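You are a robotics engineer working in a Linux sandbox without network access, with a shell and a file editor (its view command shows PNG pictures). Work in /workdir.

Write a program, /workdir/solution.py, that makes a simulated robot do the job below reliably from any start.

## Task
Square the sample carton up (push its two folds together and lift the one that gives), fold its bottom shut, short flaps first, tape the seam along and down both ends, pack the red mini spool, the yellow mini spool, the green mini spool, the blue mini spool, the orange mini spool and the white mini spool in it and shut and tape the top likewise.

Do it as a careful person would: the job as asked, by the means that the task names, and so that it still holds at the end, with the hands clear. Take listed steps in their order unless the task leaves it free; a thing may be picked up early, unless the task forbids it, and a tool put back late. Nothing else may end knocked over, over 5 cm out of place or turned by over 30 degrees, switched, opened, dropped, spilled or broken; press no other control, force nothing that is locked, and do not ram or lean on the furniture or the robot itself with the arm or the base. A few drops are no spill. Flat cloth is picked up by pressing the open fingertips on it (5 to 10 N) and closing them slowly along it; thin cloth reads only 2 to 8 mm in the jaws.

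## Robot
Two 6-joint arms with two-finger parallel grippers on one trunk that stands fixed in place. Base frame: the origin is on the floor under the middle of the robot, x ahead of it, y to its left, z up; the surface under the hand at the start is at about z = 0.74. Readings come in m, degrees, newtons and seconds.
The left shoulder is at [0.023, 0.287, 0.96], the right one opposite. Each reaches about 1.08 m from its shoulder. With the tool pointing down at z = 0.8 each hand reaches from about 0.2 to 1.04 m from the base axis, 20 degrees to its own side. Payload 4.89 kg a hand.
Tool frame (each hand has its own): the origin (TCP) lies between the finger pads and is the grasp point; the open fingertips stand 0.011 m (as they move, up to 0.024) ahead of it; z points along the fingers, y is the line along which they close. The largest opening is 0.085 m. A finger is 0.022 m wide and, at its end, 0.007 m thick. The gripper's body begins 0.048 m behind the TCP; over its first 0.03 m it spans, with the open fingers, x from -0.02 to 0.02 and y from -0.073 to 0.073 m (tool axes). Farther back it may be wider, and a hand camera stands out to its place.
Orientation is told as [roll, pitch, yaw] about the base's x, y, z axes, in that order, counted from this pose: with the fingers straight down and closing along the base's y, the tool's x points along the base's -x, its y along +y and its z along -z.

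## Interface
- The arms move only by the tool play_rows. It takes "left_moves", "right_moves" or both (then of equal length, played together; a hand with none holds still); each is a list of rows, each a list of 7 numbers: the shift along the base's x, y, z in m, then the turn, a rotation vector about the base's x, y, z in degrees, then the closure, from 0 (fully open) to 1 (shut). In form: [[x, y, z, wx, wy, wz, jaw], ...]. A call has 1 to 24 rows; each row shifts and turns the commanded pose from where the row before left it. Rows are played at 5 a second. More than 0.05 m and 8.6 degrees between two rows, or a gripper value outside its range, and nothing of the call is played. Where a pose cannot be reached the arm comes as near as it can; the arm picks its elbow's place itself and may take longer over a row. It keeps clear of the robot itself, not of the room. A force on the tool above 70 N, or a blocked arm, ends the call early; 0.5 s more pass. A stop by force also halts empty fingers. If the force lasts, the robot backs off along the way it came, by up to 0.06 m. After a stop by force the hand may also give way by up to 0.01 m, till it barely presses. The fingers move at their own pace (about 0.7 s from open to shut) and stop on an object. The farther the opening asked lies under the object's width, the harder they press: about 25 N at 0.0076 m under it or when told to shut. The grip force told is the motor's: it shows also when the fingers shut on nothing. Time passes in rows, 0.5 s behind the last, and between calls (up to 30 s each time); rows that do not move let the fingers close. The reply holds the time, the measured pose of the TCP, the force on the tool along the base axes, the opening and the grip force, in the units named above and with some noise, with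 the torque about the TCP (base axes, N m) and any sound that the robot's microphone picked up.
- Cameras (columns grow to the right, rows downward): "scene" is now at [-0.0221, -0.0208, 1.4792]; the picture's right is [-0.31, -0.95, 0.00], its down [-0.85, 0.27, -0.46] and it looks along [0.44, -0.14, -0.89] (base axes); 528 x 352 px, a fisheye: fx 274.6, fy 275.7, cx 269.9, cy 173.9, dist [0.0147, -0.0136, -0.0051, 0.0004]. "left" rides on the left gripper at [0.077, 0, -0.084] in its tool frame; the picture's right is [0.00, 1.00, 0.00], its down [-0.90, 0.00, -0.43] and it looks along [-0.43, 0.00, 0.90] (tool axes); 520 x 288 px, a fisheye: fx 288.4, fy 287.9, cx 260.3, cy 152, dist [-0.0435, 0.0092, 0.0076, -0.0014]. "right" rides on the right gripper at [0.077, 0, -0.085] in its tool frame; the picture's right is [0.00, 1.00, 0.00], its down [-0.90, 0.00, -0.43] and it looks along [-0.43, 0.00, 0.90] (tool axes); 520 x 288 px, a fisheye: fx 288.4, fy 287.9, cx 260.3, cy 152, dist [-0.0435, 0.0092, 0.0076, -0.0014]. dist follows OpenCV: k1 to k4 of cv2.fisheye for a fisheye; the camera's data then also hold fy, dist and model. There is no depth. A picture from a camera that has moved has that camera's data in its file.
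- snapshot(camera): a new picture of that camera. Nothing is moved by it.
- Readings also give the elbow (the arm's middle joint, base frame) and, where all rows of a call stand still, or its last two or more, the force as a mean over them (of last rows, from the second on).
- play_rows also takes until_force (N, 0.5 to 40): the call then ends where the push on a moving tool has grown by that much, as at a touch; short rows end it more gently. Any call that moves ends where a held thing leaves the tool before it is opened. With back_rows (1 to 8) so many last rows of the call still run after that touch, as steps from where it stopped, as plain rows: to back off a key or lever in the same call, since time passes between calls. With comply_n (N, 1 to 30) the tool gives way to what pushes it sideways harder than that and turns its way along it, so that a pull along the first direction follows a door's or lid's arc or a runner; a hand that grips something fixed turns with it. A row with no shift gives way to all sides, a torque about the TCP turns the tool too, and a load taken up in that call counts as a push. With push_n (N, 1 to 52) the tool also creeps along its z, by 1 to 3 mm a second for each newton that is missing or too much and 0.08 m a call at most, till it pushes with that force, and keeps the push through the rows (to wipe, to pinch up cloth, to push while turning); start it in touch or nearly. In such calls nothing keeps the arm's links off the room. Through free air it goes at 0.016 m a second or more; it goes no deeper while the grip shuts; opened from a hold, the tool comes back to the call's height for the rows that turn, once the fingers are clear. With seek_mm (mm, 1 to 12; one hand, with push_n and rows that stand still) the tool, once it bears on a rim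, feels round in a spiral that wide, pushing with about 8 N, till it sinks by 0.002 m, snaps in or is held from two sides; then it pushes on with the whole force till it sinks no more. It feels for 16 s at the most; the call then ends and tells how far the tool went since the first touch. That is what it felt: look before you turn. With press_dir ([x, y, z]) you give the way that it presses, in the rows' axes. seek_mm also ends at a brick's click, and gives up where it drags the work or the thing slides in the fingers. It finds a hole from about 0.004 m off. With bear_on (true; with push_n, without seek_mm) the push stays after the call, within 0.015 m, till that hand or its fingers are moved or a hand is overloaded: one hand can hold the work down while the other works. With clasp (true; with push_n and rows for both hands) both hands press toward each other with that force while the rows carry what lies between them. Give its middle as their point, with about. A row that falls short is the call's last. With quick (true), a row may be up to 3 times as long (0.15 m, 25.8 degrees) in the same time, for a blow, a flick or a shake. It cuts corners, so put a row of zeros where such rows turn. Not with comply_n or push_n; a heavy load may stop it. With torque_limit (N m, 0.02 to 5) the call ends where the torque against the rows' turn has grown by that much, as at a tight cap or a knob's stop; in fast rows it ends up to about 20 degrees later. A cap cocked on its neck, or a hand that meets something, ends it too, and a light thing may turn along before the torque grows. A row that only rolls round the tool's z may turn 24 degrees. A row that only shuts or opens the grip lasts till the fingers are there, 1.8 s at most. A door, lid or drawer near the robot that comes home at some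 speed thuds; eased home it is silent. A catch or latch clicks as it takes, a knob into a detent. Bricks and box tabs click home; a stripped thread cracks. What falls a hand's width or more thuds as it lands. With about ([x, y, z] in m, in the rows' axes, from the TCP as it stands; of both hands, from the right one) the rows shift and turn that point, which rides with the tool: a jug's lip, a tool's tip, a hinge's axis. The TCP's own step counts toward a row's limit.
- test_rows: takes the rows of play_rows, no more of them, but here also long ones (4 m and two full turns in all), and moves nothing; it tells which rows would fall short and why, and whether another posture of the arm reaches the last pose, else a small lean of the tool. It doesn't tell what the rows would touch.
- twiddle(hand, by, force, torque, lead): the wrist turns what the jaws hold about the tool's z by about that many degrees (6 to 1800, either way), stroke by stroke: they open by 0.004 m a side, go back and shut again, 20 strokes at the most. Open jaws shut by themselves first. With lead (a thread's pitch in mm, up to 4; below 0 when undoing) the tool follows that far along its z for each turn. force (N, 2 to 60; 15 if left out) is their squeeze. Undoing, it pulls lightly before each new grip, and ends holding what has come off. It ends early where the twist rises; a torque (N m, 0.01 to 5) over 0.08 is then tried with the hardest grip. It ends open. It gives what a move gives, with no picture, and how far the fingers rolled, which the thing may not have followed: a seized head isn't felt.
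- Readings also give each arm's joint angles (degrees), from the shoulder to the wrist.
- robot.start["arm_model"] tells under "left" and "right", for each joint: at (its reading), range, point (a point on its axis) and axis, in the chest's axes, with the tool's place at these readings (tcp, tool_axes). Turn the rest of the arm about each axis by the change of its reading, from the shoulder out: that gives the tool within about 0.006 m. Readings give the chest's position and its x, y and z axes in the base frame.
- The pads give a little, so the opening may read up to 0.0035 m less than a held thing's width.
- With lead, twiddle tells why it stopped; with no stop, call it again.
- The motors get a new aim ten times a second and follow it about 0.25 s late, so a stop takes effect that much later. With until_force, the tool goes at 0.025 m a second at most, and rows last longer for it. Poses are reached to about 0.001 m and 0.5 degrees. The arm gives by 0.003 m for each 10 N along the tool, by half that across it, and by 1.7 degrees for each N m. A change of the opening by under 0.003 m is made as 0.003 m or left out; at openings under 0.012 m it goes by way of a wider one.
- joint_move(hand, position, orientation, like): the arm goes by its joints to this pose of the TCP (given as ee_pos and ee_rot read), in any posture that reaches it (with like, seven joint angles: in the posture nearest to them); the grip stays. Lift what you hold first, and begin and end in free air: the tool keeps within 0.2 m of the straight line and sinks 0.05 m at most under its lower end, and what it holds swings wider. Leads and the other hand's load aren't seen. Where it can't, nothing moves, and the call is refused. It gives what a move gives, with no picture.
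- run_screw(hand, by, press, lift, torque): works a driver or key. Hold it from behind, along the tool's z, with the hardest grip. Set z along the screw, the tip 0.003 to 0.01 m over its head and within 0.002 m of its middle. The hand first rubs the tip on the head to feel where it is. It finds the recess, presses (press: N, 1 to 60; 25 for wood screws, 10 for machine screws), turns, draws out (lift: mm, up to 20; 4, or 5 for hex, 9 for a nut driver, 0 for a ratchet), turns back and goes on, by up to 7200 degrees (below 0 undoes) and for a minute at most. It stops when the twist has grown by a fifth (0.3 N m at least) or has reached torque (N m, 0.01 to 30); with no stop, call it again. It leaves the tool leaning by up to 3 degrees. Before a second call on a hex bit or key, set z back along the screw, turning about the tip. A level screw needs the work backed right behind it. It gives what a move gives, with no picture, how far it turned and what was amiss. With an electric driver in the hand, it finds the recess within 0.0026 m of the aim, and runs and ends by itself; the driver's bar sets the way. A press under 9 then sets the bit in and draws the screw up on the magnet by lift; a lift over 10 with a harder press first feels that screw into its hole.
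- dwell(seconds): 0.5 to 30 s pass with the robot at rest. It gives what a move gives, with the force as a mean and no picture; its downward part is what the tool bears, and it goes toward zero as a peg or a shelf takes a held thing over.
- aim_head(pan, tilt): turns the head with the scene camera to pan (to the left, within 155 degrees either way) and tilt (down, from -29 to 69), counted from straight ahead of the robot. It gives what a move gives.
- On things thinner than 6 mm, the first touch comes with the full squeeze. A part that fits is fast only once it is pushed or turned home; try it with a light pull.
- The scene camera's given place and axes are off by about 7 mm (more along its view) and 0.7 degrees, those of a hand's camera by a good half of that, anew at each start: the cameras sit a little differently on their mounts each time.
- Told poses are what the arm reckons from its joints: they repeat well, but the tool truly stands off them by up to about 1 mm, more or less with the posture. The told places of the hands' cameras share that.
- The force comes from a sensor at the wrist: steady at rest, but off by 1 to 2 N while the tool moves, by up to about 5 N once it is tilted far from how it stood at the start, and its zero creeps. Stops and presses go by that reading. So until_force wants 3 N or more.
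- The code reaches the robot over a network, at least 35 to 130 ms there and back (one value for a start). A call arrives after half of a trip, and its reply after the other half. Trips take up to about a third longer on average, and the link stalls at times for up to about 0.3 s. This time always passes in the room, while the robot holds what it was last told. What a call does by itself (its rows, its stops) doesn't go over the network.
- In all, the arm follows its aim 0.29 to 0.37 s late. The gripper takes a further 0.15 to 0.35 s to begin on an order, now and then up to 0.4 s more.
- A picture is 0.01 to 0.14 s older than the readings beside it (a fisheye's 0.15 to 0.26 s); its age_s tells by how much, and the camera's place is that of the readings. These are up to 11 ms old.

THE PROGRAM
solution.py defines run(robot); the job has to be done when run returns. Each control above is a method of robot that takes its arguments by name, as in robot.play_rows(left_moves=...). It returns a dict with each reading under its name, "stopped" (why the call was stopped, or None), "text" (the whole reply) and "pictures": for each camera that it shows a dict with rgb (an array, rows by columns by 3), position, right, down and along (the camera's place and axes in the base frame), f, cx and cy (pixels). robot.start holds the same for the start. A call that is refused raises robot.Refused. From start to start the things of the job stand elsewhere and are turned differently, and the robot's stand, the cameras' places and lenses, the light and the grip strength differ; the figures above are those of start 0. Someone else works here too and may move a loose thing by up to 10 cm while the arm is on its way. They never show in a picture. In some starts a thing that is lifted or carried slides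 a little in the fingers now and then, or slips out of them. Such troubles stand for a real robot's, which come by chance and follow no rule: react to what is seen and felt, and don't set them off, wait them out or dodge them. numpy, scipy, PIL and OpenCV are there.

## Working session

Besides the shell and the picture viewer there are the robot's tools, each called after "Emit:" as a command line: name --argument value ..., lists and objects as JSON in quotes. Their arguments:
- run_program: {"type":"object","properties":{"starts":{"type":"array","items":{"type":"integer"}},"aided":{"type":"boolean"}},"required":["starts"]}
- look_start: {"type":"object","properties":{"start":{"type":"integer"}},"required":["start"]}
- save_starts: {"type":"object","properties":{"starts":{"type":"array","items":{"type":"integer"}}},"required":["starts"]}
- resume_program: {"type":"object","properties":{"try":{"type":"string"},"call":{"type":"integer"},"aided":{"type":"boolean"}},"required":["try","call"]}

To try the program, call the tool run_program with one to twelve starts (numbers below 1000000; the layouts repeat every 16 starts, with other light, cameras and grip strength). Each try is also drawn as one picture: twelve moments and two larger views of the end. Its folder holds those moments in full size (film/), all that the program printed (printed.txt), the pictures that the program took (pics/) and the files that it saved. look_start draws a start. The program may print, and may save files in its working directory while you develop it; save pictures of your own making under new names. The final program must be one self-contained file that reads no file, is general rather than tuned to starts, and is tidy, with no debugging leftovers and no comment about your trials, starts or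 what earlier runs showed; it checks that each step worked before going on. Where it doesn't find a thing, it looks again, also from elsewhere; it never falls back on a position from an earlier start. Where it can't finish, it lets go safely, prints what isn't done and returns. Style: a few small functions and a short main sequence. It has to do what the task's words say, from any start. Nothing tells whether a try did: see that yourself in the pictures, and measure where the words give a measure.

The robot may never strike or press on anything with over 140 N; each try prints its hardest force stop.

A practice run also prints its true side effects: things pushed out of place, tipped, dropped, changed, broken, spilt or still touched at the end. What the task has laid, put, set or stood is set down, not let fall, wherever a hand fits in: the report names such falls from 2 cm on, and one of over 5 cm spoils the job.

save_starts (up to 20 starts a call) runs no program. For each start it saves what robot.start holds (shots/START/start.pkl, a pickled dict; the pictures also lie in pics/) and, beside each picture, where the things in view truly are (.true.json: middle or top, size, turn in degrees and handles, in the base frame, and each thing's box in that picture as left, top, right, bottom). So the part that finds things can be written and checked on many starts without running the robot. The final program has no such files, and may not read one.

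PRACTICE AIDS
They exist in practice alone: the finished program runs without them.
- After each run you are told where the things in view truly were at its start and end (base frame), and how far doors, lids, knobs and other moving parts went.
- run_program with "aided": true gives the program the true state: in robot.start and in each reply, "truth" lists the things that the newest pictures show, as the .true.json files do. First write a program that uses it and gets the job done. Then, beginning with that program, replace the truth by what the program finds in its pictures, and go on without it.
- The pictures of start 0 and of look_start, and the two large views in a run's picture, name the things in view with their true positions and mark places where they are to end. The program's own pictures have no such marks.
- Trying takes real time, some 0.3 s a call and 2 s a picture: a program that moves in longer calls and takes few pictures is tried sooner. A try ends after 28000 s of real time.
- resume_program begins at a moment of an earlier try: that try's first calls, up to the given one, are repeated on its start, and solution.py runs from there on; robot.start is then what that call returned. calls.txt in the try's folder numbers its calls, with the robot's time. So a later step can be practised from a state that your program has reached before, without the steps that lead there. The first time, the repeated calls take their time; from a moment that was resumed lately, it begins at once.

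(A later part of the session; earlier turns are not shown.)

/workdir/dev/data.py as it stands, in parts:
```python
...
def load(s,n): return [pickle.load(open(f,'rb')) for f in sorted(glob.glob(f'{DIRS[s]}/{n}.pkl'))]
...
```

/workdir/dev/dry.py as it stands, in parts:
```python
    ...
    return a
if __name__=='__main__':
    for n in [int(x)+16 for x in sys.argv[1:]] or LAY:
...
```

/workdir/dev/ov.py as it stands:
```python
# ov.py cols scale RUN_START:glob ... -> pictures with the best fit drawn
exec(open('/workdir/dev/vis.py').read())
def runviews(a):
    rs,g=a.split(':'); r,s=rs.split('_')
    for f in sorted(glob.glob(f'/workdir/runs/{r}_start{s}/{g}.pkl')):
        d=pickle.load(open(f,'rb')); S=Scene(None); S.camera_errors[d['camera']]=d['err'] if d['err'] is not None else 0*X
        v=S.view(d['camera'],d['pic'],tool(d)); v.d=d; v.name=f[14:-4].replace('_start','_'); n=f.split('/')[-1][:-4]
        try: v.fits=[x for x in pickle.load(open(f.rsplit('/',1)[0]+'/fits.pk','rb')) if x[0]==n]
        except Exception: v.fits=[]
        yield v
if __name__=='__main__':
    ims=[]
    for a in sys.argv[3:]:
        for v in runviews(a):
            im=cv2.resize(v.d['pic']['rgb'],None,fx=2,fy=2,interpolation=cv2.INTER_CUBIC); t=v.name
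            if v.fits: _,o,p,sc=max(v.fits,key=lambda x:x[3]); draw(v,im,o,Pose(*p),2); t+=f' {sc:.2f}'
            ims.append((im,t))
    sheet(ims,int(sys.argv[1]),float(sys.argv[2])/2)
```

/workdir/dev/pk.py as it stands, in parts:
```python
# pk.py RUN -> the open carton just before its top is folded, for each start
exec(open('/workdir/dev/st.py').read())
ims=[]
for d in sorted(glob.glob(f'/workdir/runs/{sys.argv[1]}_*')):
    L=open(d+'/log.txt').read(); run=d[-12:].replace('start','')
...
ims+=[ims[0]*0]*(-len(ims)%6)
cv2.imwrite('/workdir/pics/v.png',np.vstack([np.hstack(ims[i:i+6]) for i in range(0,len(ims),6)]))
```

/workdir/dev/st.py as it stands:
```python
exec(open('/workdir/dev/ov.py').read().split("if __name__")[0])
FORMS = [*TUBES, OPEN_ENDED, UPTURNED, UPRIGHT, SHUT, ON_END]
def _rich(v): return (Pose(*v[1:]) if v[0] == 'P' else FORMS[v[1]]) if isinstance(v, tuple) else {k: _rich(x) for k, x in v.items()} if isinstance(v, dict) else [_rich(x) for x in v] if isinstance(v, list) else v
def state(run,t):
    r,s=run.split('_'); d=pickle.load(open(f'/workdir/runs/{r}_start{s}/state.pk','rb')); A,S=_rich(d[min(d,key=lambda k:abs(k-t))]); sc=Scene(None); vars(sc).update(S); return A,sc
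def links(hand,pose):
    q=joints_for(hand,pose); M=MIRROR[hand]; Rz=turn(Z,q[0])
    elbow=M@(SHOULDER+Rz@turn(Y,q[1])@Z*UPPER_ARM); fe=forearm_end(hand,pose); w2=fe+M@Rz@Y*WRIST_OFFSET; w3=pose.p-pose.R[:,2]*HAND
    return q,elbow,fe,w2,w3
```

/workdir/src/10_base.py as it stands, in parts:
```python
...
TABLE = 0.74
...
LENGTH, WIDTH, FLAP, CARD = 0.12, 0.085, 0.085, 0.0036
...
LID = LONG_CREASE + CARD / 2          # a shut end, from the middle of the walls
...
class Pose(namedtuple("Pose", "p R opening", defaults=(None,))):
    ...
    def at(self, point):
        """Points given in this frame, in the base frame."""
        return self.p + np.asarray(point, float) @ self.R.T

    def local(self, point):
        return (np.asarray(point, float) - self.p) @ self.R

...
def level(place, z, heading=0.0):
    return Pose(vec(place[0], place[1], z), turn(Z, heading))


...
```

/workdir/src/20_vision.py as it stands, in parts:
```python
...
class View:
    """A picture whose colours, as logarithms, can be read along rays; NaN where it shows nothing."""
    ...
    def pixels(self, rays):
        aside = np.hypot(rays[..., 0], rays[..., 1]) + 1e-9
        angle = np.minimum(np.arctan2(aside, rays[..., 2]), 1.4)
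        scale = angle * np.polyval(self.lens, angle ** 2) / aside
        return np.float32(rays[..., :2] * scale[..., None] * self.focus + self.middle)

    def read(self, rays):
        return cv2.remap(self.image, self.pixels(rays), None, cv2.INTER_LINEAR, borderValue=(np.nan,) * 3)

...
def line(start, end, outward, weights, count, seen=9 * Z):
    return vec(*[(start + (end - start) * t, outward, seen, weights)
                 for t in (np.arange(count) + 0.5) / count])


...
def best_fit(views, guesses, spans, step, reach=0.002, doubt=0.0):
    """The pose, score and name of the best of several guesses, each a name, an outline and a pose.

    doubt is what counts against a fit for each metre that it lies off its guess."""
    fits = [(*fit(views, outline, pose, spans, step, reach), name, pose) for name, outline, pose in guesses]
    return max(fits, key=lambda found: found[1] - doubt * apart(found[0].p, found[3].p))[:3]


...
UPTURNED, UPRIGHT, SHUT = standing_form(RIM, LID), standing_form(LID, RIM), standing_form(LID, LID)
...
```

Emit:
run_program --starts '[159,160,161,162,163,164,165,166,167,168,169,170]'

```text
start 159: the program ran to its end; ended at 1042 s after 450 calls; force stops 0; side effects: none; picture: runs/066_start159/film.png
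truly, at the start (base frame, m): sample carton middle [0.714, -0.151, 0.742], turned -89.0 degrees; mini spool middle [0.555, 0.032, 0.759], turned 9.0 degrees; sample carton inside top [0.669, -0.151, 0.828], turned -89.0 degrees; mini spool middle [0.578, 0.217, 0.759], turned -21.0 degrees; mini spool middle [0.803, 0.199, 0.759], turned 164.0 degrees; mini spool middle [0.703, 0.112, 0.759], turned 0.0 degrees; mini spool middle [0.673, 0.236, 0.759], turned 49.0 degrees; mini spool middle [0.783, 0.04, 0.759], turned 13.0 degrees; sample carton back wall middle [0.716, -0.32, 0.752], turned to 178.0 degrees (shut 90.0, open 0.0); sample carton back bottom flap middle [0.622, -0.322, 0.752], turned to 0.0 degrees (shut 90.0, open 0.0); sample carton back top flap middle [0.81, -0.319, 0.752], turned to 0.0 degrees (shut 90.0, open 0.0); sample carton front bottom flap middle [0.62, -0.152, 0.742], turned to 0.0 degrees (shut 90.0, open 0.0); sample carton left wall middle [0.713, -0.115, 0.749], turned to 2.0 degrees (shut 90.0, open 0.0); sample carton left bottom flap middle [0.623, -0.117, 0.749], turned to 0.0 degrees (shut 90.0, open 0.0); sample carton front top flap middle [0.807, -0.149, 0.742], turned to 0.0 degrees (shut 90.0, open 0.0); sample carton left top flap middle [0.803, -0.114, 0.749], turned to 0.0 degrees (shut 90.0, open 0.0)
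truly, at the end (base frame, m): sample carton middle [0.612, -0.271, 0.792], turned 146.0 degrees; sample carton front top flap middle [0.636, -0.235, 0.843], turned to 90.2 degrees (shut 90.0, open 0.0); sample carton left top flap middle [0.728, -0.244, 0.839], turned to 90.0 degrees (shut 90.0, open 0.0); sample carton right top flap middle [0.597, -0.157, 0.839], turned to 90.0 degrees (shut 90.0, open 0.0); sample carton back top flap middle [0.689, -0.166, 0.843], turned to 90.3 degrees (shut 90.0, open 0.0); sample carton right wall middle [0.562, -0.132, 0.792], turned to 91.5 degrees (shut 90.0, open 0.0)
truly, parts that move: sample carton back wall turns from 90 (shut) to 0 (open) degrees: 178 at the start, 47.8 to 178 on the way, 88.5 at the end; sample carton back bottom flap turns from 90 (shut) to 0 (open) degrees: 0 at the start, -0.1 to 90.3 on the way, 90 at the end; sample carton back top flap turns from 90 (shut) to 0 (open) degrees: 0 at the start, 0 to 90.3 on the way, 90.3 at the end; sample carton front bottom flap turns from 90 (shut) to 0 (open) degrees: 0 at the start, -1.5 to 90.3 on the way, 90 at the end; sample carton left wall turns from 90 (shut) to 0 (open) degrees: 2 at the start, 2 to 132.2 on the way, 91.5 at the end; sample carton left bottom flap turns from 90 (shut) to 0 (open) degrees: 0 at the start, 0 to 90 on the way, 89.7 at the end; sample carton front top flap turns from 90 (shut) to 0 (open) degrees: 0 at the start, -0.7 to 90.3 on the way, 90.2 at the end; sample carton left top flap turns from 90 (shut) to 0 (open) degrees: 0 at the start, 0 to 90.9 on the way, 90 at the end
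Trouble: the spool is not where it was
Trouble: the spool is not where it was

start 160: the program ran to its end; ended at 1182 s after 491 calls; force stops 0; side effects: none; picture: runs/066_start160/film.png
truly, at the start (base frame, m): mini spool middle [0.769, -0.093, 0.759], turned -125.0 degrees; sample carton inside top [0.819, -0.304, 0.828], turned -100.0 degrees; mini spool middle [0.676, 0.07, 0.759], turned 151.0 degrees; mini spool middle [1.0, 0.088, 0.759], turned -178.0 degrees; mini spool middle [0.793, 0.063, 0.759], turned 104.0 degrees; mini spool middle [0.881, -0.009, 0.759], turned 104.0 degrees; mini spool middle [1.02, -0.011, 0.759], turned 110.0 degrees; sample carton left bottom flap middle [0.781, -0.261, 0.749], turned to 0.0 degrees (shut 90.0, open 0.0); sample carton front bottom flap middle [0.771, -0.295, 0.742], turned to 0.0 degrees (shut 90.0, open 0.0); sample carton back bottom flap middle [0.74, -0.462, 0.752], turned to 0.0 degrees (shut 90.0, open 0.0); sample carton left wall middle [0.87, -0.277, 0.749], turned to 2.0 degrees (shut 90.0, open 0.0); sample carton right bottom flap middle [0.738, -0.497, 0.745], turned to -0.0 degrees (shut 90.0, open 0.0)
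truly, at the end (base frame, m): sample carton middle [0.688, -0.181, 0.792], turned 145.0 degrees; sample carton front top flap middle [0.712, -0.146, 0.843], turned to 90.2 degrees (shut 90.0, open 0.0)
truly, parts that move: sample carton left bottom flap turns from 90 (shut) to 0 (open) degrees: 0 at the start, 0 to 91.2 on the way, 89.7 at the end; sample carton front bottom flap turns from 90 (shut) to 0 (open) degrees: 0 at the start, -1.5 to 90.3 on the way, 90 at the end; sample carton back bottom flap turns from 90 (shut) to 0 (open) degrees: 0 at the start, -0.2 to 90.3 on the way, 90 at the end; sample carton left wall turns from 90 (shut) to 0 (open) degrees: 2 at the start, 2 to 131.9 on the way, 91.5 at the end; sample carton right bottom flap turns from 90 (shut) to 0 (open) degrees: -0 at the start, -0 to 90.8 on the way, 89.7 at the end; sample carton back wall turns from 90 (shut) to 0 (open) degrees: 178 at the start, 48.1 to 178 on the way, 88.5 at the end; sample carton back top flap turns from 90 (shut) to 0 (open) degrees: 0 at the start, 0 to 90.3 on the way, 90.3 at the end; sample carton left top flap turns from 90 (shut) to 0 (open) degrees: 0 at the start, 0 to 90.9 on the way, 90 at the end
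Trouble: the left hand lost what it carried
Trouble: the gun does not sit well in the hand

start 161: the program ran to its end; ended at 1208 s after 490 calls; force stops 0; side effects: none; picture: runs/066_start161/film.png
truly, at the start (base frame, m): sample carton middle [0.771, -0.141, 0.742], turned -80.0 degrees; mini spool middle [0.918, 0.221, 0.759], turned 174.0 degrees; sample carton inside top [0.727, -0.149, 0.828], turned -80.0 degrees; mini spool middle [0.921, 0.087, 0.759], turned -79.0 degrees; mini spool middle [0.827, 0.043, 0.759], turned -96.0 degrees; mini spool middle [0.832, 0.123, 0.759], turned 74.0 degrees; mini spool middle [0.712, 0.044, 0.759], turned 175.0 degrees; mini spool middle [0.801, 0.268, 0.759], turned -12.0 degrees; sample carton left bottom flap middle [0.677, -0.122, 0.749], turned to 0.0 degrees (shut 90.0, open 0.0); sample carton front bottom flap middle [0.679, -0.157, 0.742], turned to 0.0 degrees (shut 90.0, open 0.0); sample carton back bottom flap middle [0.708, -0.324, 0.752], turned to 0.0 degrees (shut 90.0, open 0.0); sample carton left wall middle [0.765, -0.106, 0.749], turned to 2.0 degrees (shut 90.0, open 0.0); sample carton back wall middle [0.801, -0.308, 0.752], turned to 178.0 degrees (shut 90.0, open 0.0); sample carton left top flap middle [0.854, -0.091, 0.749], turned to 0.0 degrees (shut 90.0, open 0.0); sample carton front top flap middle [0.864, -0.125, 0.742], turned to 0.0 degrees (shut 90.0, open 0.0)
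truly, at the end (base frame, m): sample carton middle [0.686, -0.18, 0.792], turned 145.0 degrees; sample carton front top flap middle [0.711, -0.144, 0.843], turned to 90.2 degrees (shut 90.0, open 0.0)
truly, parts that move: sample carton left bottom flap turns from 90 (shut) to 0 (open) degrees: 0 at the start, 0 to 91.5 on the way, 89.7 at the end; sample carton front bottom flap turns from 90 (shut) to 0 (open) degrees: 0 at the start, -1.5 to 90.3 on the way, 90 at the end; sample carton back bottom flap turns from 90 (shut) to 0 (open) degrees: 0 at the start, -0.4 to 90.3 on the way, 90 at the end; sample carton left wall turns from 90 (shut) to 0 (open) degrees: 2 at the start, 2 to 131.9 on the way, 91.5 at the end; sample carton back wall turns from 90 (shut) to 0 (open) degrees: 178 at the start, 48.1 to 178 on the way, 88.5 at the end; sample carton left top flap turns from 90 (shut) to 0 (open) degrees: 0 at the start, 0 to 90.9 on the way, 90 at the end; sample carton front top flap turns from 90 (shut) to 0 (open) degrees: 0 at the start, -0.2 to 90.3 on the way, 90.2 at the end; sample carton back top flap turns from 90 (shut) to 0 (open) degrees: 0 at the start, -0.2 to 90.3 on the way, 90.3 at the end
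Trouble: the right hand lost what it carried
Trouble: the spool is not where it was
Trouble: the left hand lost what it carried
Trouble: the left hand lost what it carried

start 162: the program ran to its end; ended at 1308 s after 522 calls; force stops 0; side effects: none; picture: runs/066_start162/film.png
truly, at the start (base frame, m): mini spool middle [0.749, 0.171, 0.759], turned 51.0 degrees; sample carton inside top [0.812, -0.169, 0.828], turned -121.0 degrees; mini spool middle [0.658, 0.078, 0.759], turned -39.0 degrees; mini spool middle [0.808, 0.039, 0.759], turned 98.0 degrees; mini spool middle [0.652, -0.129, 0.759], turned 18.0 degrees; mini spool middle [0.868, 0.192, 0.759], turned -71.0 degrees; mini spool middle [0.902, 0.069, 0.759], turned 91.0 degrees; sample carton back bottom flap middle [0.682, -0.29, 0.752], turned to 0.0 degrees (shut 90.0, open 0.0); sample carton right bottom flap middle [0.667, -0.322, 0.745], turned to -0.0 degrees (shut 90.0, open 0.0); sample carton back wall middle [0.763, -0.338, 0.752], turned to 178.0 degrees (shut 90.0, open 0.0); sample carton front bottom flap middle [0.769, -0.144, 0.742], turned to 0.0 degrees (shut 90.0, open 0.0); sample carton left bottom flap middle [0.791, -0.116, 0.749], turned to 0.0 degrees (shut 90.0, open 0.0); sample carton left wall middle [0.868, -0.162, 0.749], turned to 2.0 degrees (shut 90.0, open 0.0); sample carton back top flap middle [0.843, -0.386, 0.752], turned to 0.0 degrees (shut 90.0, open 0.0); sample carton front top flap middle [0.93, -0.241, 0.742], turned to 0.0 degrees (shut 90.0, open 0.0); sample carton left top flap middle [0.945, -0.208, 0.749], turned to 0.0 degrees (shut 90.0, open 0.0)
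truly, at the end (base frame, m): sample carton middle [0.64, -0.234, 0.792], turned 146.0 degrees; sample carton front top flap middle [0.664, -0.198, 0.843], turned to 90.2 degrees (shut 90.0, open 0.0); sample carton right top flap middle [0.625, -0.12, 0.839], turned to 90.0 degrees (shut 90.0, open 0.0)
truly, parts that move: sample carton back bottom flap turns from 90 (shut) to 0 (open) degrees: 0 at the start, -0.2 to 90.3 on the way, 90 at the end; sample carton right bottom flap turns from 90 (shut) to 0 (open) degrees: -0 at the start, -0 to 90.6 on the way, 89.7 at the end; sample carton back wall turns from 90 (shut) to 0 (open) degrees: 178 at the start, 48.4 to 178 on the way, 88.6 at the end; sample carton front bottom flap turns from 90 (shut) to 0 (open) degrees: 0 at the start, -1.5 to 90.3 on the way, 90 at the end; sample carton left bottom flap turns from 90 (shut) to 0 (open) degrees: 0 at the start, 0 to 90.7 on the way, 89.7 at the end; sample carton left wall turns from 90 (shut) to 0 (open) degrees: 2 at the start, 2 to 131.6 on the way, 91.4 at the end; sample carton back top flap turns from 90 (shut) to 0 (open) degrees: 0 at the start, 0 to 90.3 on the way, 90.3 at the end; sample carton front top flap turns from 90 (shut) to 0 (open) degrees: 0 at the start, -0.7 to 90.3 on the way, 90.2 at the end
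Trouble: the gun does not sit well in the hand
Trouble: no tape came off the roll

start 163: the program ran to its end; ended at 925 s after 390 calls; force stops 0; side effects: none; picture: runs/066_start163/film.png
truly, at the start (base frame, m): sample carton middle [0.661, -0.163, 0.742], turned -89.0 degrees; mini spool middle [0.559, 0.085, 0.759], turned 96.0 degrees; sample carton inside top [0.616, -0.163, 0.828], turned -89.0 degrees; mini spool middle [0.566, 0.24, 0.759], turned -167.0 degrees; mini spool middle [0.657, 0.06, 0.759], turned -83.0 degrees; mini spool middle [0.761, 0.228, 0.759], turned -79.0 degrees; mini spool middle [0.791, -0.001, 0.759], turned 161.0 degrees; mini spool middle [0.884, 0.065, 0.759], turned 129.0 degrees; sample carton front bottom flap middle [0.567, -0.164, 0.742], turned to 0.0 degrees (shut 90.0, open 0.0); sample carton left bottom flap middle [0.57, -0.129, 0.749], turned to 0.0 degrees (shut 90.0, open 0.0); sample carton back bottom flap middle [0.57, -0.334, 0.752], turned to 0.0 degrees (shut 90.0, open 0.0); sample carton left wall middle [0.66, -0.127, 0.749], turned to 2.0 degrees (shut 90.0, open 0.0); sample carton back wall middle [0.664, -0.332, 0.752], turned to 178.0 degrees (shut 90.0, open 0.0); sample carton left top flap middle [0.75, -0.126, 0.749], turned to 0.0 degrees (shut 90.0, open 0.0); sample carton front top flap middle [0.755, -0.161, 0.742], turned to 0.0 degrees (shut 90.0, open 0.0); sample carton back top flap middle [0.758, -0.331, 0.752], turned to 0.0 degrees (shut 90.0, open 0.0)
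truly, at the end (base frame, m): sample carton middle [0.607, -0.266, 0.792], turned 145.0 degrees; sample carton front top flap middle [0.632, -0.231, 0.843], turned to 90.2 degrees (shut 90.0, open 0.0); sample carton left top flap middle [0.724, -0.24, 0.839], turned to 90.0 degrees (shut 90.0, open 0.0); red tape gun middle [0.682, -0.585, 0.769], turned 16.0 degrees; sample carton right top flap middle [0.593, -0.152, 0.839], turned to 90.0 degrees (shut 90.0, open 0.0); sample carton back top flap middle [0.685, -0.162, 0.843], turned to 90.3 degrees (shut 90.0, open 0.0); sample carton right wall middle [0.559, -0.127, 0.792], turned to 91.5 degrees (shut 90.0, open 0.0)
truly, parts that move: sample carton front bottom flap turns from 90 (shut) to 0 (open) degrees: 0 at the start, -1.5 to 90.3 on the way, 90 at the end; sample carton left bottom flap turns from 90 (shut) to 0 (open) degrees: 0 at the start, 0 to 91.5 on the way, 89.7 at the end; sample carton back bottom flap turns from 90 (shut) to 0 (open) degrees: 0 at the start, 0 to 90.3 on the way, 90 at the end; sample carton left wall turns from 90 (shut) to 0 (open) degrees: 2 at the start, 2 to 132 on the way, 91.5 at the end; sample carton back wall turns from 90 (shut) to 0 (open) degrees: 178 at the start, 48 to 178 on the way, 88.5 at the end; sample carton left top flap turns from 90 (shut) to 0 (open) degrees: 0 at the start, 0 to 90.8 on the way, 90 at the end; sample carton front top flap turns from 90 (shut) to 0 (open) degrees: 0 at the start, -0.7 to 90.3 on the way, 90.2 at the end; sample carton back top flap turns from 90 (shut) to 0 (open) degrees: 0 at the start, 0 to 90.3 on the way, 90.3 at the end

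start 164: the program ran to its end; ended at 1001 s after 413 calls; force stops 0; side effects: none; picture: runs/066_start164/film.png
truly, at the start (base frame, m): sample carton middle [0.675, -0.165, 0.742], turned -90.0 degrees; mini spool middle [0.729, 0.193, 0.759], turned 178.0 degrees; sample carton inside top [0.63, -0.165, 0.828], turned -90.0 degrees; mini spool middle [0.643, 0.21, 0.759], turned 109.0 degrees; mini spool middle [0.68, 0.03, 0.759], turned -90.0 degrees; mini spool middle [0.553, 0.123, 0.759], turned -73.0 degrees; mini spool middle [0.852, -0.004, 0.759], turned 62.0 degrees; mini spool middle [0.812, 0.164, 0.759], turned 75.0 degrees; sample carton back wall middle [0.675, -0.335, 0.752], turned to 178.0 degrees (shut 90.0, open 0.0); sample carton back top flap middle [0.769, -0.335, 0.752], turned to 0.0 degrees (shut 90.0, open 0.0); sample carton back bottom flap middle [0.581, -0.335, 0.752], turned to 0.0 degrees (shut 90.0, open 0.0); sample carton left wall middle [0.675, -0.13, 0.749], turned to 2.0 degrees (shut 90.0, open 0.0); sample carton front top flap middle [0.769, -0.165, 0.742], turned to 0.0 degrees (shut 90.0, open 0.0); sample carton left top flap middle [0.765, -0.13, 0.749], turned to 0.0 degrees (shut 90.0, open 0.0); sample carton front bottom flap middle [0.581, -0.165, 0.742], turned to 0.0 degrees (shut 90.0, open 0.0); sample carton left bottom flap middle [0.585, -0.13, 0.749], turned to 0.0 degrees (shut 90.0, open 0.0)
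truly, at the end (base frame, m): sample carton middle [0.609, -0.268, 0.792], turned 145.0 degrees; sample carton front top flap middle [0.634, -0.232, 0.843], turned to 90.2 degrees (shut 90.0, open 0.0); sample carton left top flap middle [0.726, -0.242, 0.839], turned to 90.0 degrees (shut 90.0, open 0.0); sample carton right top flap middle [0.596, -0.154, 0.839], turned to 90.0 degrees (shut 90.0, open 0.0); red tape gun middle [0.687, -0.592, 0.769], turned 4.0 degrees; sample carton back top flap middle [0.688, -0.164, 0.843], turned to 90.3 degrees (shut 90.0, open 0.0); sample carton right wall middle [0.561, -0.128, 0.792], turned to 91.5 degrees (shut 90.0, open 0.0)
truly, parts that move: sample carton back wall turns from 90 (shut) to 0 (open) degrees: 178 at the start, 48.4 to 178 on the way, 88.5 at the end; sample carton back top flap turns from 90 (shut) to 0 (open) degrees: 0 at the start, 0 to 90.3 on the way, 90.3 at the end; sample carton back bottom flap turns from 90 (shut) to 0 (open) degrees: 0 at the start, -0.4 to 90.3 on the way, 90 at the end; sample carton left wall turns from 90 (shut) to 0 (open) degrees: 2 at the start, 2 to 131.6 on the way, 91.5 at the end; sample carton front top flap turns from 90 (shut) to 0 (open) degrees: 0 at the start, -0.8 to 90.3 on the way, 90.2 at the end; sample carton left top flap turns from 90 (shut) to 0 (open) degrees: 0 at the start, 0 to 90.6 on the way, 90 at the end; sample carton front bottom flap turns from 90 (shut) to 0 (open) degrees: 0 at the start, -1.5 to 90.3 on the way, 90 at the end; sample carton left bottom flap turns from 90 (shut) to 0 (open) degrees: 0 at the start, 0 to 90.7 on the way, 89.7 at the end
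Trouble: the hand missed the spool

start 165: the program ran to its end; ended at 1196 s after 483 calls; force stops 0; side effects: none; picture: runs/066_start165/film.png
truly, at the start (base frame, m): sample carton middle [0.706, -0.094, 0.742], turned -122.0 degrees; mini spool middle [0.668, 0.34, 0.759], turned 159.0 degrees; sample carton inside top [0.668, -0.071, 0.828], turned -122.0 degrees; mini spool middle [0.62, 0.213, 0.759], turned 60.0 degrees; mini spool middle [0.535, 0.026, 0.759], turned 92.0 degrees; mini spool middle [0.573, 0.12, 0.759], turned 180.0 degrees; mini spool middle [0.76, 0.13, 0.759], turned -64.0 degrees; mini spool middle [0.756, 0.321, 0.759], turned 179.0 degrees; sample carton back bottom flap middle [0.537, -0.19, 0.752], turned to 0.0 degrees (shut 90.0, open 0.0); sample carton front bottom flap middle [0.626, -0.045, 0.742], turned to 0.0 degrees (shut 90.0, open 0.0); sample carton left bottom flap middle [0.648, -0.017, 0.749], turned to 0.0 degrees (shut 90.0, open 0.0); sample carton right bottom flap middle [0.522, -0.222, 0.745], turned to -0.0 degrees (shut 90.0, open 0.0); sample carton back wall middle [0.617, -0.239, 0.752], turned to 178.0 degrees (shut 90.0, open 0.0); sample carton left wall middle [0.725, -0.065, 0.749], turned to 2.0 degrees (shut 90.0, open 0.0); sample carton back top flap middle [0.697, -0.288, 0.752], turned to 0.0 degrees (shut 90.0, open 0.0); sample carton front top flap middle [0.786, -0.144, 0.742], turned to 0.0 degrees (shut 90.0, open 0.0)
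truly, at the end (base frame, m): sample carton middle [0.609, -0.224, 0.792], turned 145.0 degrees; sample carton front top flap middle [0.634, -0.189, 0.843], turned to 90.2 degrees (shut 90.0, open 0.0); red tape gun middle [0.687, -0.508, 0.769], turned 11.0 degrees; sample carton right top flap middle [0.596, -0.11, 0.839], turned to 90.0 degrees (shut 90.0, open 0.0); sample carton back top flap middle [0.687, -0.12, 0.843], turned to 90.3 degrees (shut 90.0, open 0.0)
truly, parts that move: sample carton back bottom flap turns from 90 (shut) to 0 (open) degrees: 0 at the start, -0.2 to 90.3 on the way, 90 at the end; sample carton front bottom flap turns from 90 (shut) to 0 (open) degrees: 0 at the start, -1.5 to 90.3 on the way, 90 at the end; sample carton left bottom flap turns from 90 (shut) to 0 (open) degrees: 0 at the start, 0 to 90.8 on the way, 89.7 at the end; sample carton right bottom flap turns from 90 (shut) to 0 (open) degrees: -0 at the start, -0 to 90.3 on the way, 89.7 at the end; sample carton back wall turns from 90 (shut) to 0 (open) degrees: 178 at the start, 48.4 to 178 on the way, 88.8 at the end; sample carton left wall turns from 90 (shut) to 0 (open) degrees: 2 at the start, 2 to 131.6 on the way, 91.2 at the end; sample carton back top flap turns from 90 (shut) to 0 (open) degrees: 0 at the start, 0 to 90.3 on the way, 90.3 at the end; sample carton front top flap turns from 90 (shut) to 0 (open) degrees: 0 at the start, -0.8 to 90.3 on the way, 90.2 at the end
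Trouble: the right hand lost what it carried
Trouble: the right hand lost what it carried
Trouble: the left hand lost what it carried

start 166: the program ran to its end; ended at 981 s after 396 calls; force stops 0; side effects: none; picture: runs/066_start166/film.png
truly, at the start (base frame, m): sample carton middle [0.873, -0.07, 0.742], turned -98.0 degrees; mini spool middle [0.868, 0.221, 0.759], turned -89.0 degrees; sample carton inside top [0.829, -0.064, 0.828], turned -98.0 degrees; mini spool middle [0.721, 0.219, 0.759], turned 152.0 degrees; mini spool middle [0.696, 0.335, 0.759], turned -169.0 degrees; mini spool middle [0.85, 0.351, 0.759], turned -51.0 degrees; mini spool middle [0.828, 0.137, 0.759], turned 147.0 degrees; mini spool middle [0.936, 0.131, 0.759], turned 153.0 degrees; sample carton back bottom flap middle [0.756, -0.225, 0.752], turned to 0.0 degrees (shut 90.0, open 0.0); sample carton front bottom flap middle [0.78, -0.057, 0.742], turned to 0.0 degrees (shut 90.0, open 0.0); sample carton left bottom flap middle [0.789, -0.022, 0.749], turned to 0.0 degrees (shut 90.0, open 0.0); sample carton back wall middle [0.849, -0.238, 0.752], turned to 178.0 degrees (shut 90.0, open 0.0); sample carton left wall middle [0.878, -0.035, 0.749], turned to 2.0 degrees (shut 90.0, open 0.0); sample carton back top flap middle [0.942, -0.251, 0.752], turned to 0.0 degrees (shut 90.0, open 0.0); red tape gun middle [0.792, -0.487, 0.769], turned -4.0 degrees
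truly, at the end (base frame, m): sample carton middle [0.639, -0.207, 0.792], turned 146.0 degrees; sample carton front top flap middle [0.663, -0.171, 0.843], turned to 90.2 degrees (shut 90.0, open 0.0); red tape gun middle [0.79, -0.49, 0.769], turned -4.0 degrees; sample carton right top flap middle [0.624, -0.093, 0.839], turned to 90.0 degrees (shut 90.0, open 0.0)
truly, parts that move: sample carton back bottom flap turns from 90 (shut) to 0 (open) degrees: 0 at the start, -0.4 to 90.3 on the way, 90 at the end; sample carton front bottom flap turns from 90 (shut) to 0 (open) degrees: 0 at the start, -1.5 to 90.3 on the way, 90 at the end; sample carton left bottom flap turns from 90 (shut) to 0 (open) degrees: 0 at the start, 0 to 90.3 on the way, 89.7 at the end; sample carton back wall turns from 90 (shut) to 0 (open) degrees: 178 at the start, 48.6 to 178 on the way, 88.6 at the end; sample carton left wall turns from 90 (shut) to 0 (open) degrees: 2 at the start, 2 to 131.4 on the way, 91.4 at the end; sample carton back top flap turns from 90 (shut) to 0 (open) degrees: 0 at the start, 0 to 90.3 on the way, 90.3 at the end; sample carton right bottom flap turns from 90 (shut) to 0 (open) degrees: -0 at the start, -0 to 90 on the way, 89.7 at the end; sample carton right wall turns from 90 (shut) to 0 (open) degrees: 2 at the start, 2 to 92.1 on the way, 91.4 at the end

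start 167: the program ran to its end; ended at 1007 s after 400 calls; force stops 0; side effects: none; picture: runs/066_start167/film.png
truly, at the start (base frame, m): mini spool middle [0.931, 0.107, 0.759], turned -167.0 degrees; sample carton inside top [0.78, -0.165, 0.828], turned -90.0 degrees; mini spool middle [0.693, 0.148, 0.759], turned -39.0 degrees; mini spool middle [1.014, 0.006, 0.759], turned -145.0 degrees; mini spool middle [1.018, 0.143, 0.759], turned -116.0 degrees; mini spool middle [0.883, 0.016, 0.759], turned 12.0 degrees; mini spool middle [0.826, 0.098, 0.759], turned 131.0 degrees; sample carton back bottom flap middle [0.731, -0.335, 0.752], turned to 0.0 degrees (shut 90.0, open 0.0); sample carton right bottom flap middle [0.735, -0.37, 0.745], turned to -0.0 degrees (shut 90.0, open 0.0); sample carton back wall middle [0.825, -0.335, 0.752], turned to 178.0 degrees (shut 90.0, open 0.0); sample carton front bottom flap middle [0.731, -0.165, 0.742], turned to 0.0 degrees (shut 90.0, open 0.0); sample carton left bottom flap middle [0.735, -0.13, 0.749], turned to 0.0 degrees (shut 90.0, open 0.0); sample carton left wall middle [0.825, -0.13, 0.749], turned to 2.0 degrees (shut 90.0, open 0.0); sample carton back top flap middle [0.919, -0.335, 0.752], turned to 0.0 degrees (shut 90.0, open 0.0); sample carton front top flap middle [0.919, -0.165, 0.742], turned to 0.0 degrees (shut 90.0, open 0.0); sample carton left top flap middle [0.915, -0.13, 0.749], turned to 0.0 degrees (shut 90.0, open 0.0)
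truly, at the end (base frame, m): sample carton middle [0.688, -0.182, 0.792], turned 145.0 degrees; sample carton front top flap middle [0.712, -0.146, 0.843], turned to 90.2 degrees (shut 90.0, open 0.0)
truly, parts that move: sample carton back bottom flap turns from 90 (shut) to 0 (open) degrees: 0 at the start, 0 to 90.3 on the way, 90 at the end; sample carton right bottom flap turns from 90 (shut) to 0 (open) degrees: -0 at the start, -0 to 91.1 on the way, 89.7 at the end; sample carton back wall turns from 90 (shut) to 0 (open) degrees: 178 at the start, 48.3 to 178 on the way, 88.7 at the end; sample carton front bottom flap turns from 90 (shut) to 0 (open) degrees: 0 at the start, -1.4 to 90.3 on the way, 90 at the end; sample carton left bottom flap turns from 90 (shut) to 0 (open) degrees: 0 at the start, 0 to 90.7 on the way, 89.7 at the end; sample carton left wall turns from 90 (shut) to 0 (open) degrees: 2 at the start, 2 to 131.7 on the way, 91.3 at the end; sample carton back top flap turns from 90 (shut) to 0 (open) degrees: 0 at the start, 0 to 90.3 on the way, 90.3 at the end; sample carton front top flap turns from 90 (shut) to 0 (open) degrees: 0 at the start, -1.3 to 90.3 on the way, 90.2 at the end

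start 168: the program ran to its end; ended at 925 s after 375 calls; force stops 0; side effects: none; picture: runs/066_start168/film.png
truly, at the start (base frame, m): sample carton middle [0.725, -0.215, 0.742], turned -90.0 degrees; mini spool middle [0.602, 0.102, 0.759], turned 5.0 degrees; sample carton inside top [0.68, -0.215, 0.828], turned -90.0 degrees; mini spool middle [0.677, 0.169, 0.759], turned 82.0 degrees; mini spool middle [0.834, 0.042, 0.759], turned -109.0 degrees; mini spool middle [0.819, 0.137, 0.759], turned 52.0 degrees; mini spool middle [0.919, -0.021, 0.759], turned -143.0 degrees; mini spool middle [0.903, 0.124, 0.759], turned -7.0 degrees; sample carton back wall middle [0.725, -0.385, 0.752], turned to 178.0 degrees (shut 90.0, open 0.0); sample carton back bottom flap middle [0.631, -0.385, 0.752], turned to 0.0 degrees (shut 90.0, open 0.0); sample carton back top flap middle [0.819, -0.385, 0.752], turned to 0.0 degrees (shut 90.0, open 0.0); sample carton front bottom flap middle [0.631, -0.215, 0.742], turned to 0.0 degrees (shut 90.0, open 0.0); sample carton left wall middle [0.725, -0.18, 0.749], turned to 2.0 degrees (shut 90.0, open 0.0); sample carton left bottom flap middle [0.635, -0.18, 0.749], turned to 0.0 degrees (shut 90.0, open 0.0); sample carton front top flap middle [0.819, -0.215, 0.742], turned to 0.0 degrees (shut 90.0, open 0.0); sample carton left top flap middle [0.815, -0.18, 0.749], turned to 0.0 degrees (shut 90.0, open 0.0)
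truly, at the end (base frame, m): sample carton middle [0.609, -0.268, 0.792], turned 145.0 degrees; sample carton front top flap middle [0.634, -0.232, 0.843], turned to 90.2 degrees (shut 90.0, open 0.0); sample carton left top flap middle [0.726, -0.242, 0.839], turned to 90.0 degrees (shut 90.0, open 0.0); sample carton right top flap middle [0.595, -0.154, 0.839], turned to 90.0 degrees (shut 90.0, open 0.0); sample carton back top flap middle [0.687, -0.163, 0.843], turned to 90.3 degrees (shut 90.0, open 0.0); sample carton right wall middle [0.56, -0.128, 0.792], turned to 91.5 degrees (shut 90.0, open 0.0); red tape gun middle [0.735, -0.636, 0.769], turned 5.0 degrees
truly, parts that move: sample carton back wall turns from 90 (shut) to 0 (open) degrees: 178 at the start, 47.9 to 178 on the way, 88.5 at the end; sample carton back bottom flap turns from 90 (shut) to 0 (open) degrees: 0 at the start, -1.4 to 90.3 on the way, 90 at the end; sample carton back top flap turns from 90 (shut) to 0 (open) degrees: 0 at the start, 0 to 90.3 on the way, 90.3 at the end; sample carton front bottom flap turns from 90 (shut) to 0 (open) degrees: 0 at the start, -1.5 to 90.3 on the way, 90 at the end; sample carton left wall turns from 90 (shut) to 0 (open) degrees: 2 at the start, 2 to 132.1 on the way, 91.5 at the end; sample carton left bottom flap turns from 90 (shut) to 0 (open) degrees: 0 at the start, 0 to 90.8 on the way, 89.7 at the end; sample carton front top flap turns from 90 (shut) to 0 (open) degrees: 0 at the start, -0.8 to 90.3 on the way, 90.2 at the end; sample carton left top flap turns from 90 (shut) to 0 (open) degrees: 0 at the start, 0 to 91.1 on the way, 90 at the end

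start 169: the program ran to its end; ended at 1371 s after 548 calls; force stops 0; side effects: none; picture: runs/066_start169/film.png
truly, at the start (base frame, m): sample carton middle [0.794, -0.257, 0.742], turned -76.0 degrees; mini spool middle [0.704, 0.05, 0.759], turned 18.0 degrees; sample carton inside top [0.751, -0.267, 0.828], turned -76.0 degrees; mini spool middle [0.68, 0.139, 0.759], turned -102.0 degrees; mini spool middle [0.914, 0.033, 0.759], turned 73.0 degrees; mini spool middle [0.929, 0.141, 0.759], turned -68.0 degrees; mini spool middle [0.768, -0.04, 0.759], turned -142.0 degrees; mini spool middle [0.815, 0.055, 0.759], turned 60.0 degrees; sample carton front bottom flap middle [0.703, -0.279, 0.742], turned to 0.0 degrees (shut 90.0, open 0.0); sample carton back bottom flap middle [0.743, -0.444, 0.752], turned to 0.0 degrees (shut 90.0, open 0.0); sample carton left bottom flap middle [0.698, -0.244, 0.749], turned to 0.0 degrees (shut 90.0, open 0.0); sample carton left wall middle [0.785, -0.223, 0.749], turned to 2.0 degrees (shut 90.0, open 0.0); sample carton back wall middle [0.835, -0.422, 0.752], turned to 178.0 degrees (shut 90.0, open 0.0); sample carton front top flap middle [0.885, -0.234, 0.742], turned to 0.0 degrees (shut 90.0, open 0.0); sample carton left top flap middle [0.873, -0.201, 0.749], turned to 0.0 degrees (shut 90.0, open 0.0); sample carton back top flap middle [0.926, -0.399, 0.752], turned to 0.0 degrees (shut 90.0, open 0.0)
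truly, at the end (base frame, m): sample carton middle [0.638, -0.238, 0.792], turned 145.0 degrees; sample carton front top flap middle [0.663, -0.202, 0.843], turned to 90.2 degrees (shut 90.0, open 0.0); sample carton right top flap middle [0.625, -0.124, 0.839], turned to 90.0 degrees (shut 90.0, open 0.0)
truly, parts that move: sample carton front bottom flap turns from 90 (shut) to 0 (open) degrees: 0 at the start, -1.5 to 90.3 on the way, 90 at the end; sample carton back bottom flap turns from 90 (shut) to 0 (open) degrees: 0 at the start, -0.6 to 90.3 on the way, 90 at the end; sample carton left bottom flap turns from 90 (shut) to 0 (open) degrees: 0 at the start, 0 to 91.1 on the way, 89.7 at the end; sample carton left wall turns from 90 (shut) to 0 (open) degrees: 2 at the start, 2 to 132.2 on the way, 91.4 at the end; sample carton back wall turns from 90 (shut) to 0 (open) degrees: 178 at the start, 47.8 to 178 on the way, 88.6 at the end; sample carton front top flap turns from 90 (shut) to 0 (open) degrees: 0 at the start, -0.4 to 90.3 on the way, 90.2 at the end; sample carton left top flap turns from 90 (shut) to 0 (open) degrees: 0 at the start, 0 to 90.6 on the way, 90 at the end; sample carton back top flap turns from 90 (shut) to 0 (open) degrees: 0 at the start, 0 to 90.3 on the way, 90.3 at the end
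Trouble: the spool is not where it was
Trouble: the right hand lost what it carried
Trouble: the gun does not sit well in the hand
Trouble: the right hand lost what it carried

start 170: the program ran to its end; ended at 908 s after 386 calls; force stops 0; side effects: none; picture: runs/066_start170/film.png
truly, at the start (base frame, m): sample carton middle [0.72, -0.08, 0.742], turned -84.0 degrees; mini spool middle [0.547, 0.117, 0.759], turned 57.0 degrees; sample carton inside top [0.675, -0.084, 0.828], turned -84.0 degrees; mini spool middle [0.864, 0.261, 0.759], turned -122.0 degrees; mini spool middle [0.676, 0.1, 0.759], turned 169.0 degrees; mini spool middle [0.751, 0.13, 0.759], turned 172.0 degrees; mini spool middle [0.838, 0.116, 0.759], turned -176.0 degrees; mini spool middle [0.66, 0.29, 0.759], turned -160.0 degrees; sample carton back bottom flap middle [0.645, -0.259, 0.752], turned to 0.0 degrees (shut 90.0, open 0.0); sample carton front bottom flap middle [0.626, -0.09, 0.742], turned to 0.0 degrees (shut 90.0, open 0.0); sample carton left bottom flap middle [0.626, -0.054, 0.749], turned to 0.0 degrees (shut 90.0, open 0.0); sample carton back wall middle [0.738, -0.248, 0.752], turned to 178.0 degrees (shut 90.0, open 0.0); sample carton left wall middle [0.716, -0.045, 0.749], turned to 2.0 degrees (shut 90.0, open 0.0); sample carton back top flap middle [0.831, -0.238, 0.752], turned to 0.0 degrees (shut 90.0, open 0.0); red tape gun middle [0.689, -0.488, 0.769], turned 5.0 degrees; sample carton front top flap middle [0.813, -0.069, 0.742], turned to 0.0 degrees (shut 90.0, open 0.0)
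truly, at the end (base frame, m): sample carton middle [0.61, -0.208, 0.792], turned 145.0 degrees; red tape gun middle [0.69, -0.488, 0.769], turned 4.0 degrees; sample carton front top flap middle [0.634, -0.173, 0.843], turned to 90.2 degrees (shut 90.0, open 0.0); sample carton right top flap middle [0.597, -0.094, 0.839], turned to 90.0 degrees (shut 90.0, open 0.0)
truly, parts that move: sample carton back bottom flap turns from 90 (shut) to 0 (open) degrees: 0 at the start, -0.6 to 90.3 on the way, 90 at the end; sample carton front bottom flap turns from 90 (shut) to 0 (open) degrees: 0 at the start, -1.4 to 90.3 on the way, 90 at the end; sample carton left bottom flap turns from 90 (shut) to 0 (open) degrees: 0 at the start, 0 to 91.4 on the way, 89.7 at the end; sample carton back wall turns from 90 (shut) to 0 (open) degrees: 178 at the start, 48.7 to 178 on the way, 88.6 at the end; sample carton left wall turns from 90 (shut) to 0 (open) degrees: 2 at the start, 2 to 131.3 on the way, 91.4 at the end; sample carton back top flap turns from 90 (shut) to 0 (open) degrees: 0 at the start, -0.8 to 90.3 on the way, 90.3 at the end; sample carton front top flap turns from 90 (shut) to 0 (open) degrees: 0 at the start, -0.9 to 90.3 on the way, 90.2 at the end; sample carton left top flap turns from 90 (shut) to 0 (open) degrees: 0 at the start, 0 to 91.3 on the way, 90 at the end
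```

```bash
cd /workdir; cat runs/066_start159/pics/003_left.json | cut -c1-500; cat > dev/vf.py <<'EOF'
# vf.py RUN : from the pictures of a run without logs: bottom tape unfolded | packed carton | top tape unfolded
import json
exec(open('/workdir/dev/st.py').read())
from multiprocessing import Pool
def one(d):
    P=[]
    for f in sorted(glob.glob(d+'/pics/*.json')):
        p=json.load(open(f)); p['rgb']=cv2.imread(f[:-4]+'png')[...,::-1].copy(); p['name']=f.split('/')[-1][:-5]; P.append(p)
    az=lambda p:np.degrees(np.arctan2(p['right'][0],-p['right'][1]))
    look=lambda p,hand,h:hand in p['name'] and abs((az(p)-h+90)%180-90)<2 and p['along'][2]>-.62
    ks=[k for k in range(1,len(P)-1) if look(P[k],'right',90) and look(P[k+1],'left',-20)]
    out={}; k=.001; E=LENGTH+CARD; txt=d[-3:]
    for i in ks:
        top=View(P[i-1]); vs=[View(p) for p in P[i-1:i+2]]
        c=top.camera.p+top.camera.R[:,2]*(top.camera.p[2]-.83)/-top.camera.R[2,2]
        box,sc,form=best_fit(vs,[(f,f.outlines[0],level(c,TABLE+f.height,55)) for f in (UPTURNED,SHUT)],(.08,.08,0,0,0,10),.014)
        s,w=np.meshgrid((np.arange(470)-235)*k,(np.arange(110)-55)*k)
        Q=box.at(np.stack([w,np.clip(s,-E,E),LID-np.maximum(0,np.abs(s)-E)],-1))
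        a,b=[cv2.remap(p['rgb'],v.pixels(v.camera.local(Q)),None,cv2.INTER_LINEAR) for p,v in zip(P[i:],vs[1:])]
        im=np.where((s<.06)[...,None],a,b).copy()
        for e in (0,.05):
            for g in (1,-1): x=int(235+g*(E+e)/k); cv2.line(im,(x,0),(x,14),(0,0,255))
        n='top' if form is SHUT else 'bottom'; cv2.putText(im,d[-3:]+' '+n,(190,14),0,.45,(0,0,255)); out[n]=im; txt+=f' {n}@{P[i]["name"][:3]}'
    lid=[j for j,p in enumerate(P) if 'right' in p['name'] and abs((az(p)-90+90)%180-90)<2 and -.85<p['along'][2]<-.62 and j>ks[0]+12]
    j=next(j for j in lid if all('right' in p['name'] and p['along'][2]<-.75 for p in P[j-2:j]) and 'left' in P[j-3]['name'])
    mid=cv2.resize(P[j-1]['rgb'][30:200,160:330],(110,110),interpolation=cv2.INTER_AREA)
    z=np.zeros((110,470,3),np.uint8); return np.hstack([out.get('bottom',z)[:,30:-30],mid,out.get('top',z)[:,30:-30]]),txt
if __name__=='__main__':
    with Pool(2) as p: R=p.map(one,sorted(glob.glob(f'/workdir/runs/{sys.argv[1]}_*')))
    print('; '.join(t for _,t in R)); cv2.imwrite('/workdir/pics/v.png',np.vstack([r for r,_ in R])[...,::-1])
EOF
OMP_NUM_THREADS=1 python3 dev/vf.py 066
```

```text
{"position": [0.4445, 0.02, 1.1848], "right": [0.0004, 1.0, -0.0015], "down": [0.9023, 0.0002, 0.4311], "along": [0.4311, -0.0014, -0.9023], "f": 288.4, "cx": 260.3, "cy": 152.0, "fy": 287.9, "dist": [-0.0435, 0.0092, 0.0076, -0.0014], "model": "fisheye", "age_s": 0.195}
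159 bottom@210 top@496; 160 bottom@234 top@540; 161 bottom@223 top@534; 162 bottom@335 top@571; 163 bottom@190 top@431; 164 bottom@181 top@455; 165 bottom@268 top@529; 166 bottom@189 top@435; 167 bottom@190 top@442; 168 bottom@165 top@414; 169 bottom@187 top@596; 170 bottom@182 top@426
```

View /workdir/pics/v.png

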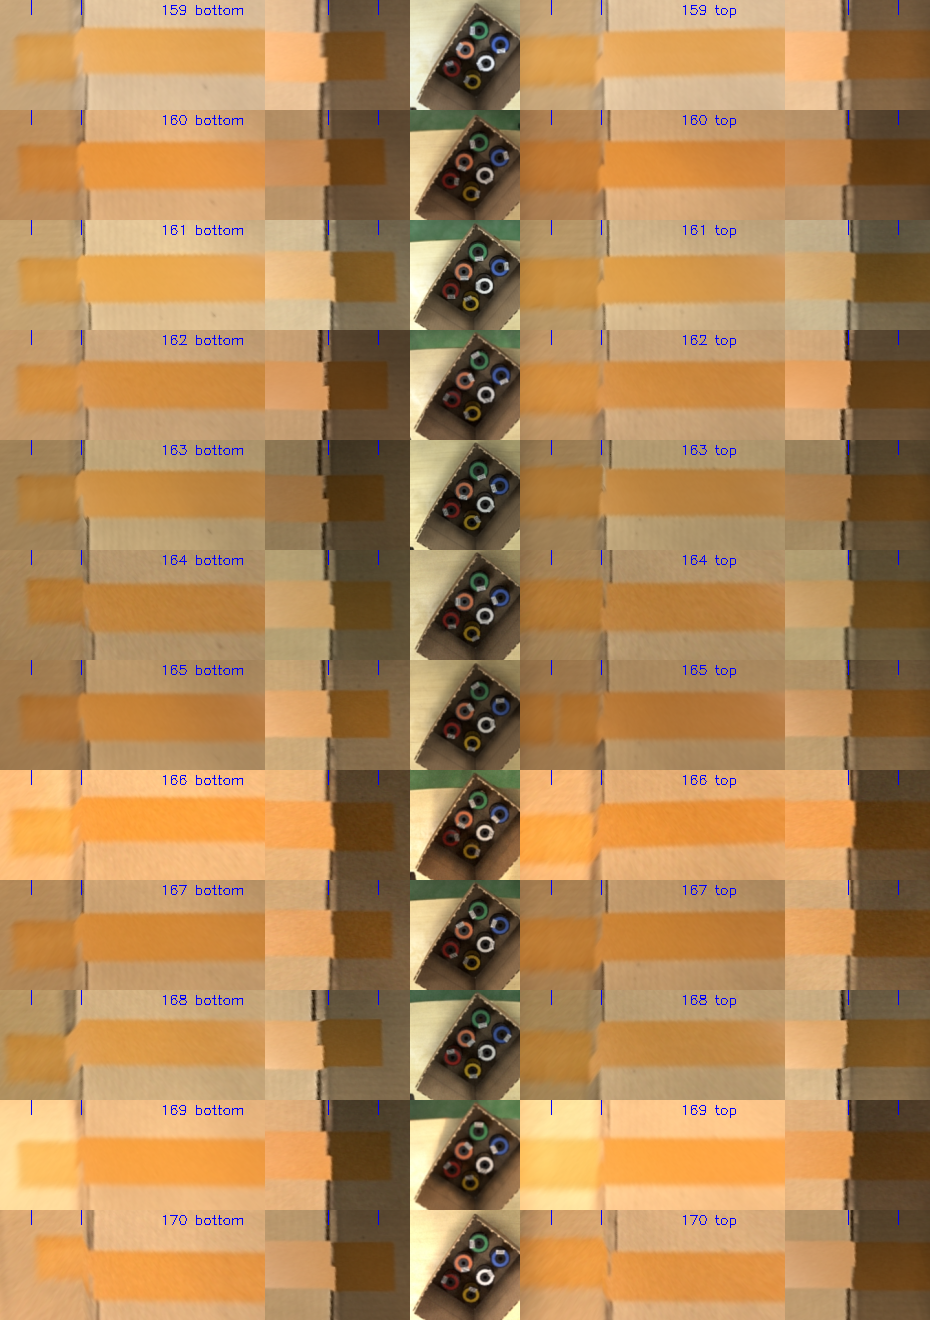

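```bash
cd /workdir; python3 - <<'EOF'
import cv2,numpy as np,glob
ims=[cv2.resize(cv2.imread(f)[60:260,140:380],None,fx=2,fy=2,interpolation=cv2.INTER_CUBIC) for f in ('runs/066_start165/pics/268_right.png','runs/066_start165/pics/529_right.png','runs/066_start163/pics/431_right.png')]
cv2.imwrite('pics/v.png',np.hstack(ims))
EOF
sed -n 488,515p runs/066_start165/calls.txt | tr '\n' ';'; echo; sed -n 392,418p runs/066_start163/calls.txt | tr '\n' ';'
```

```text
(no output)
```

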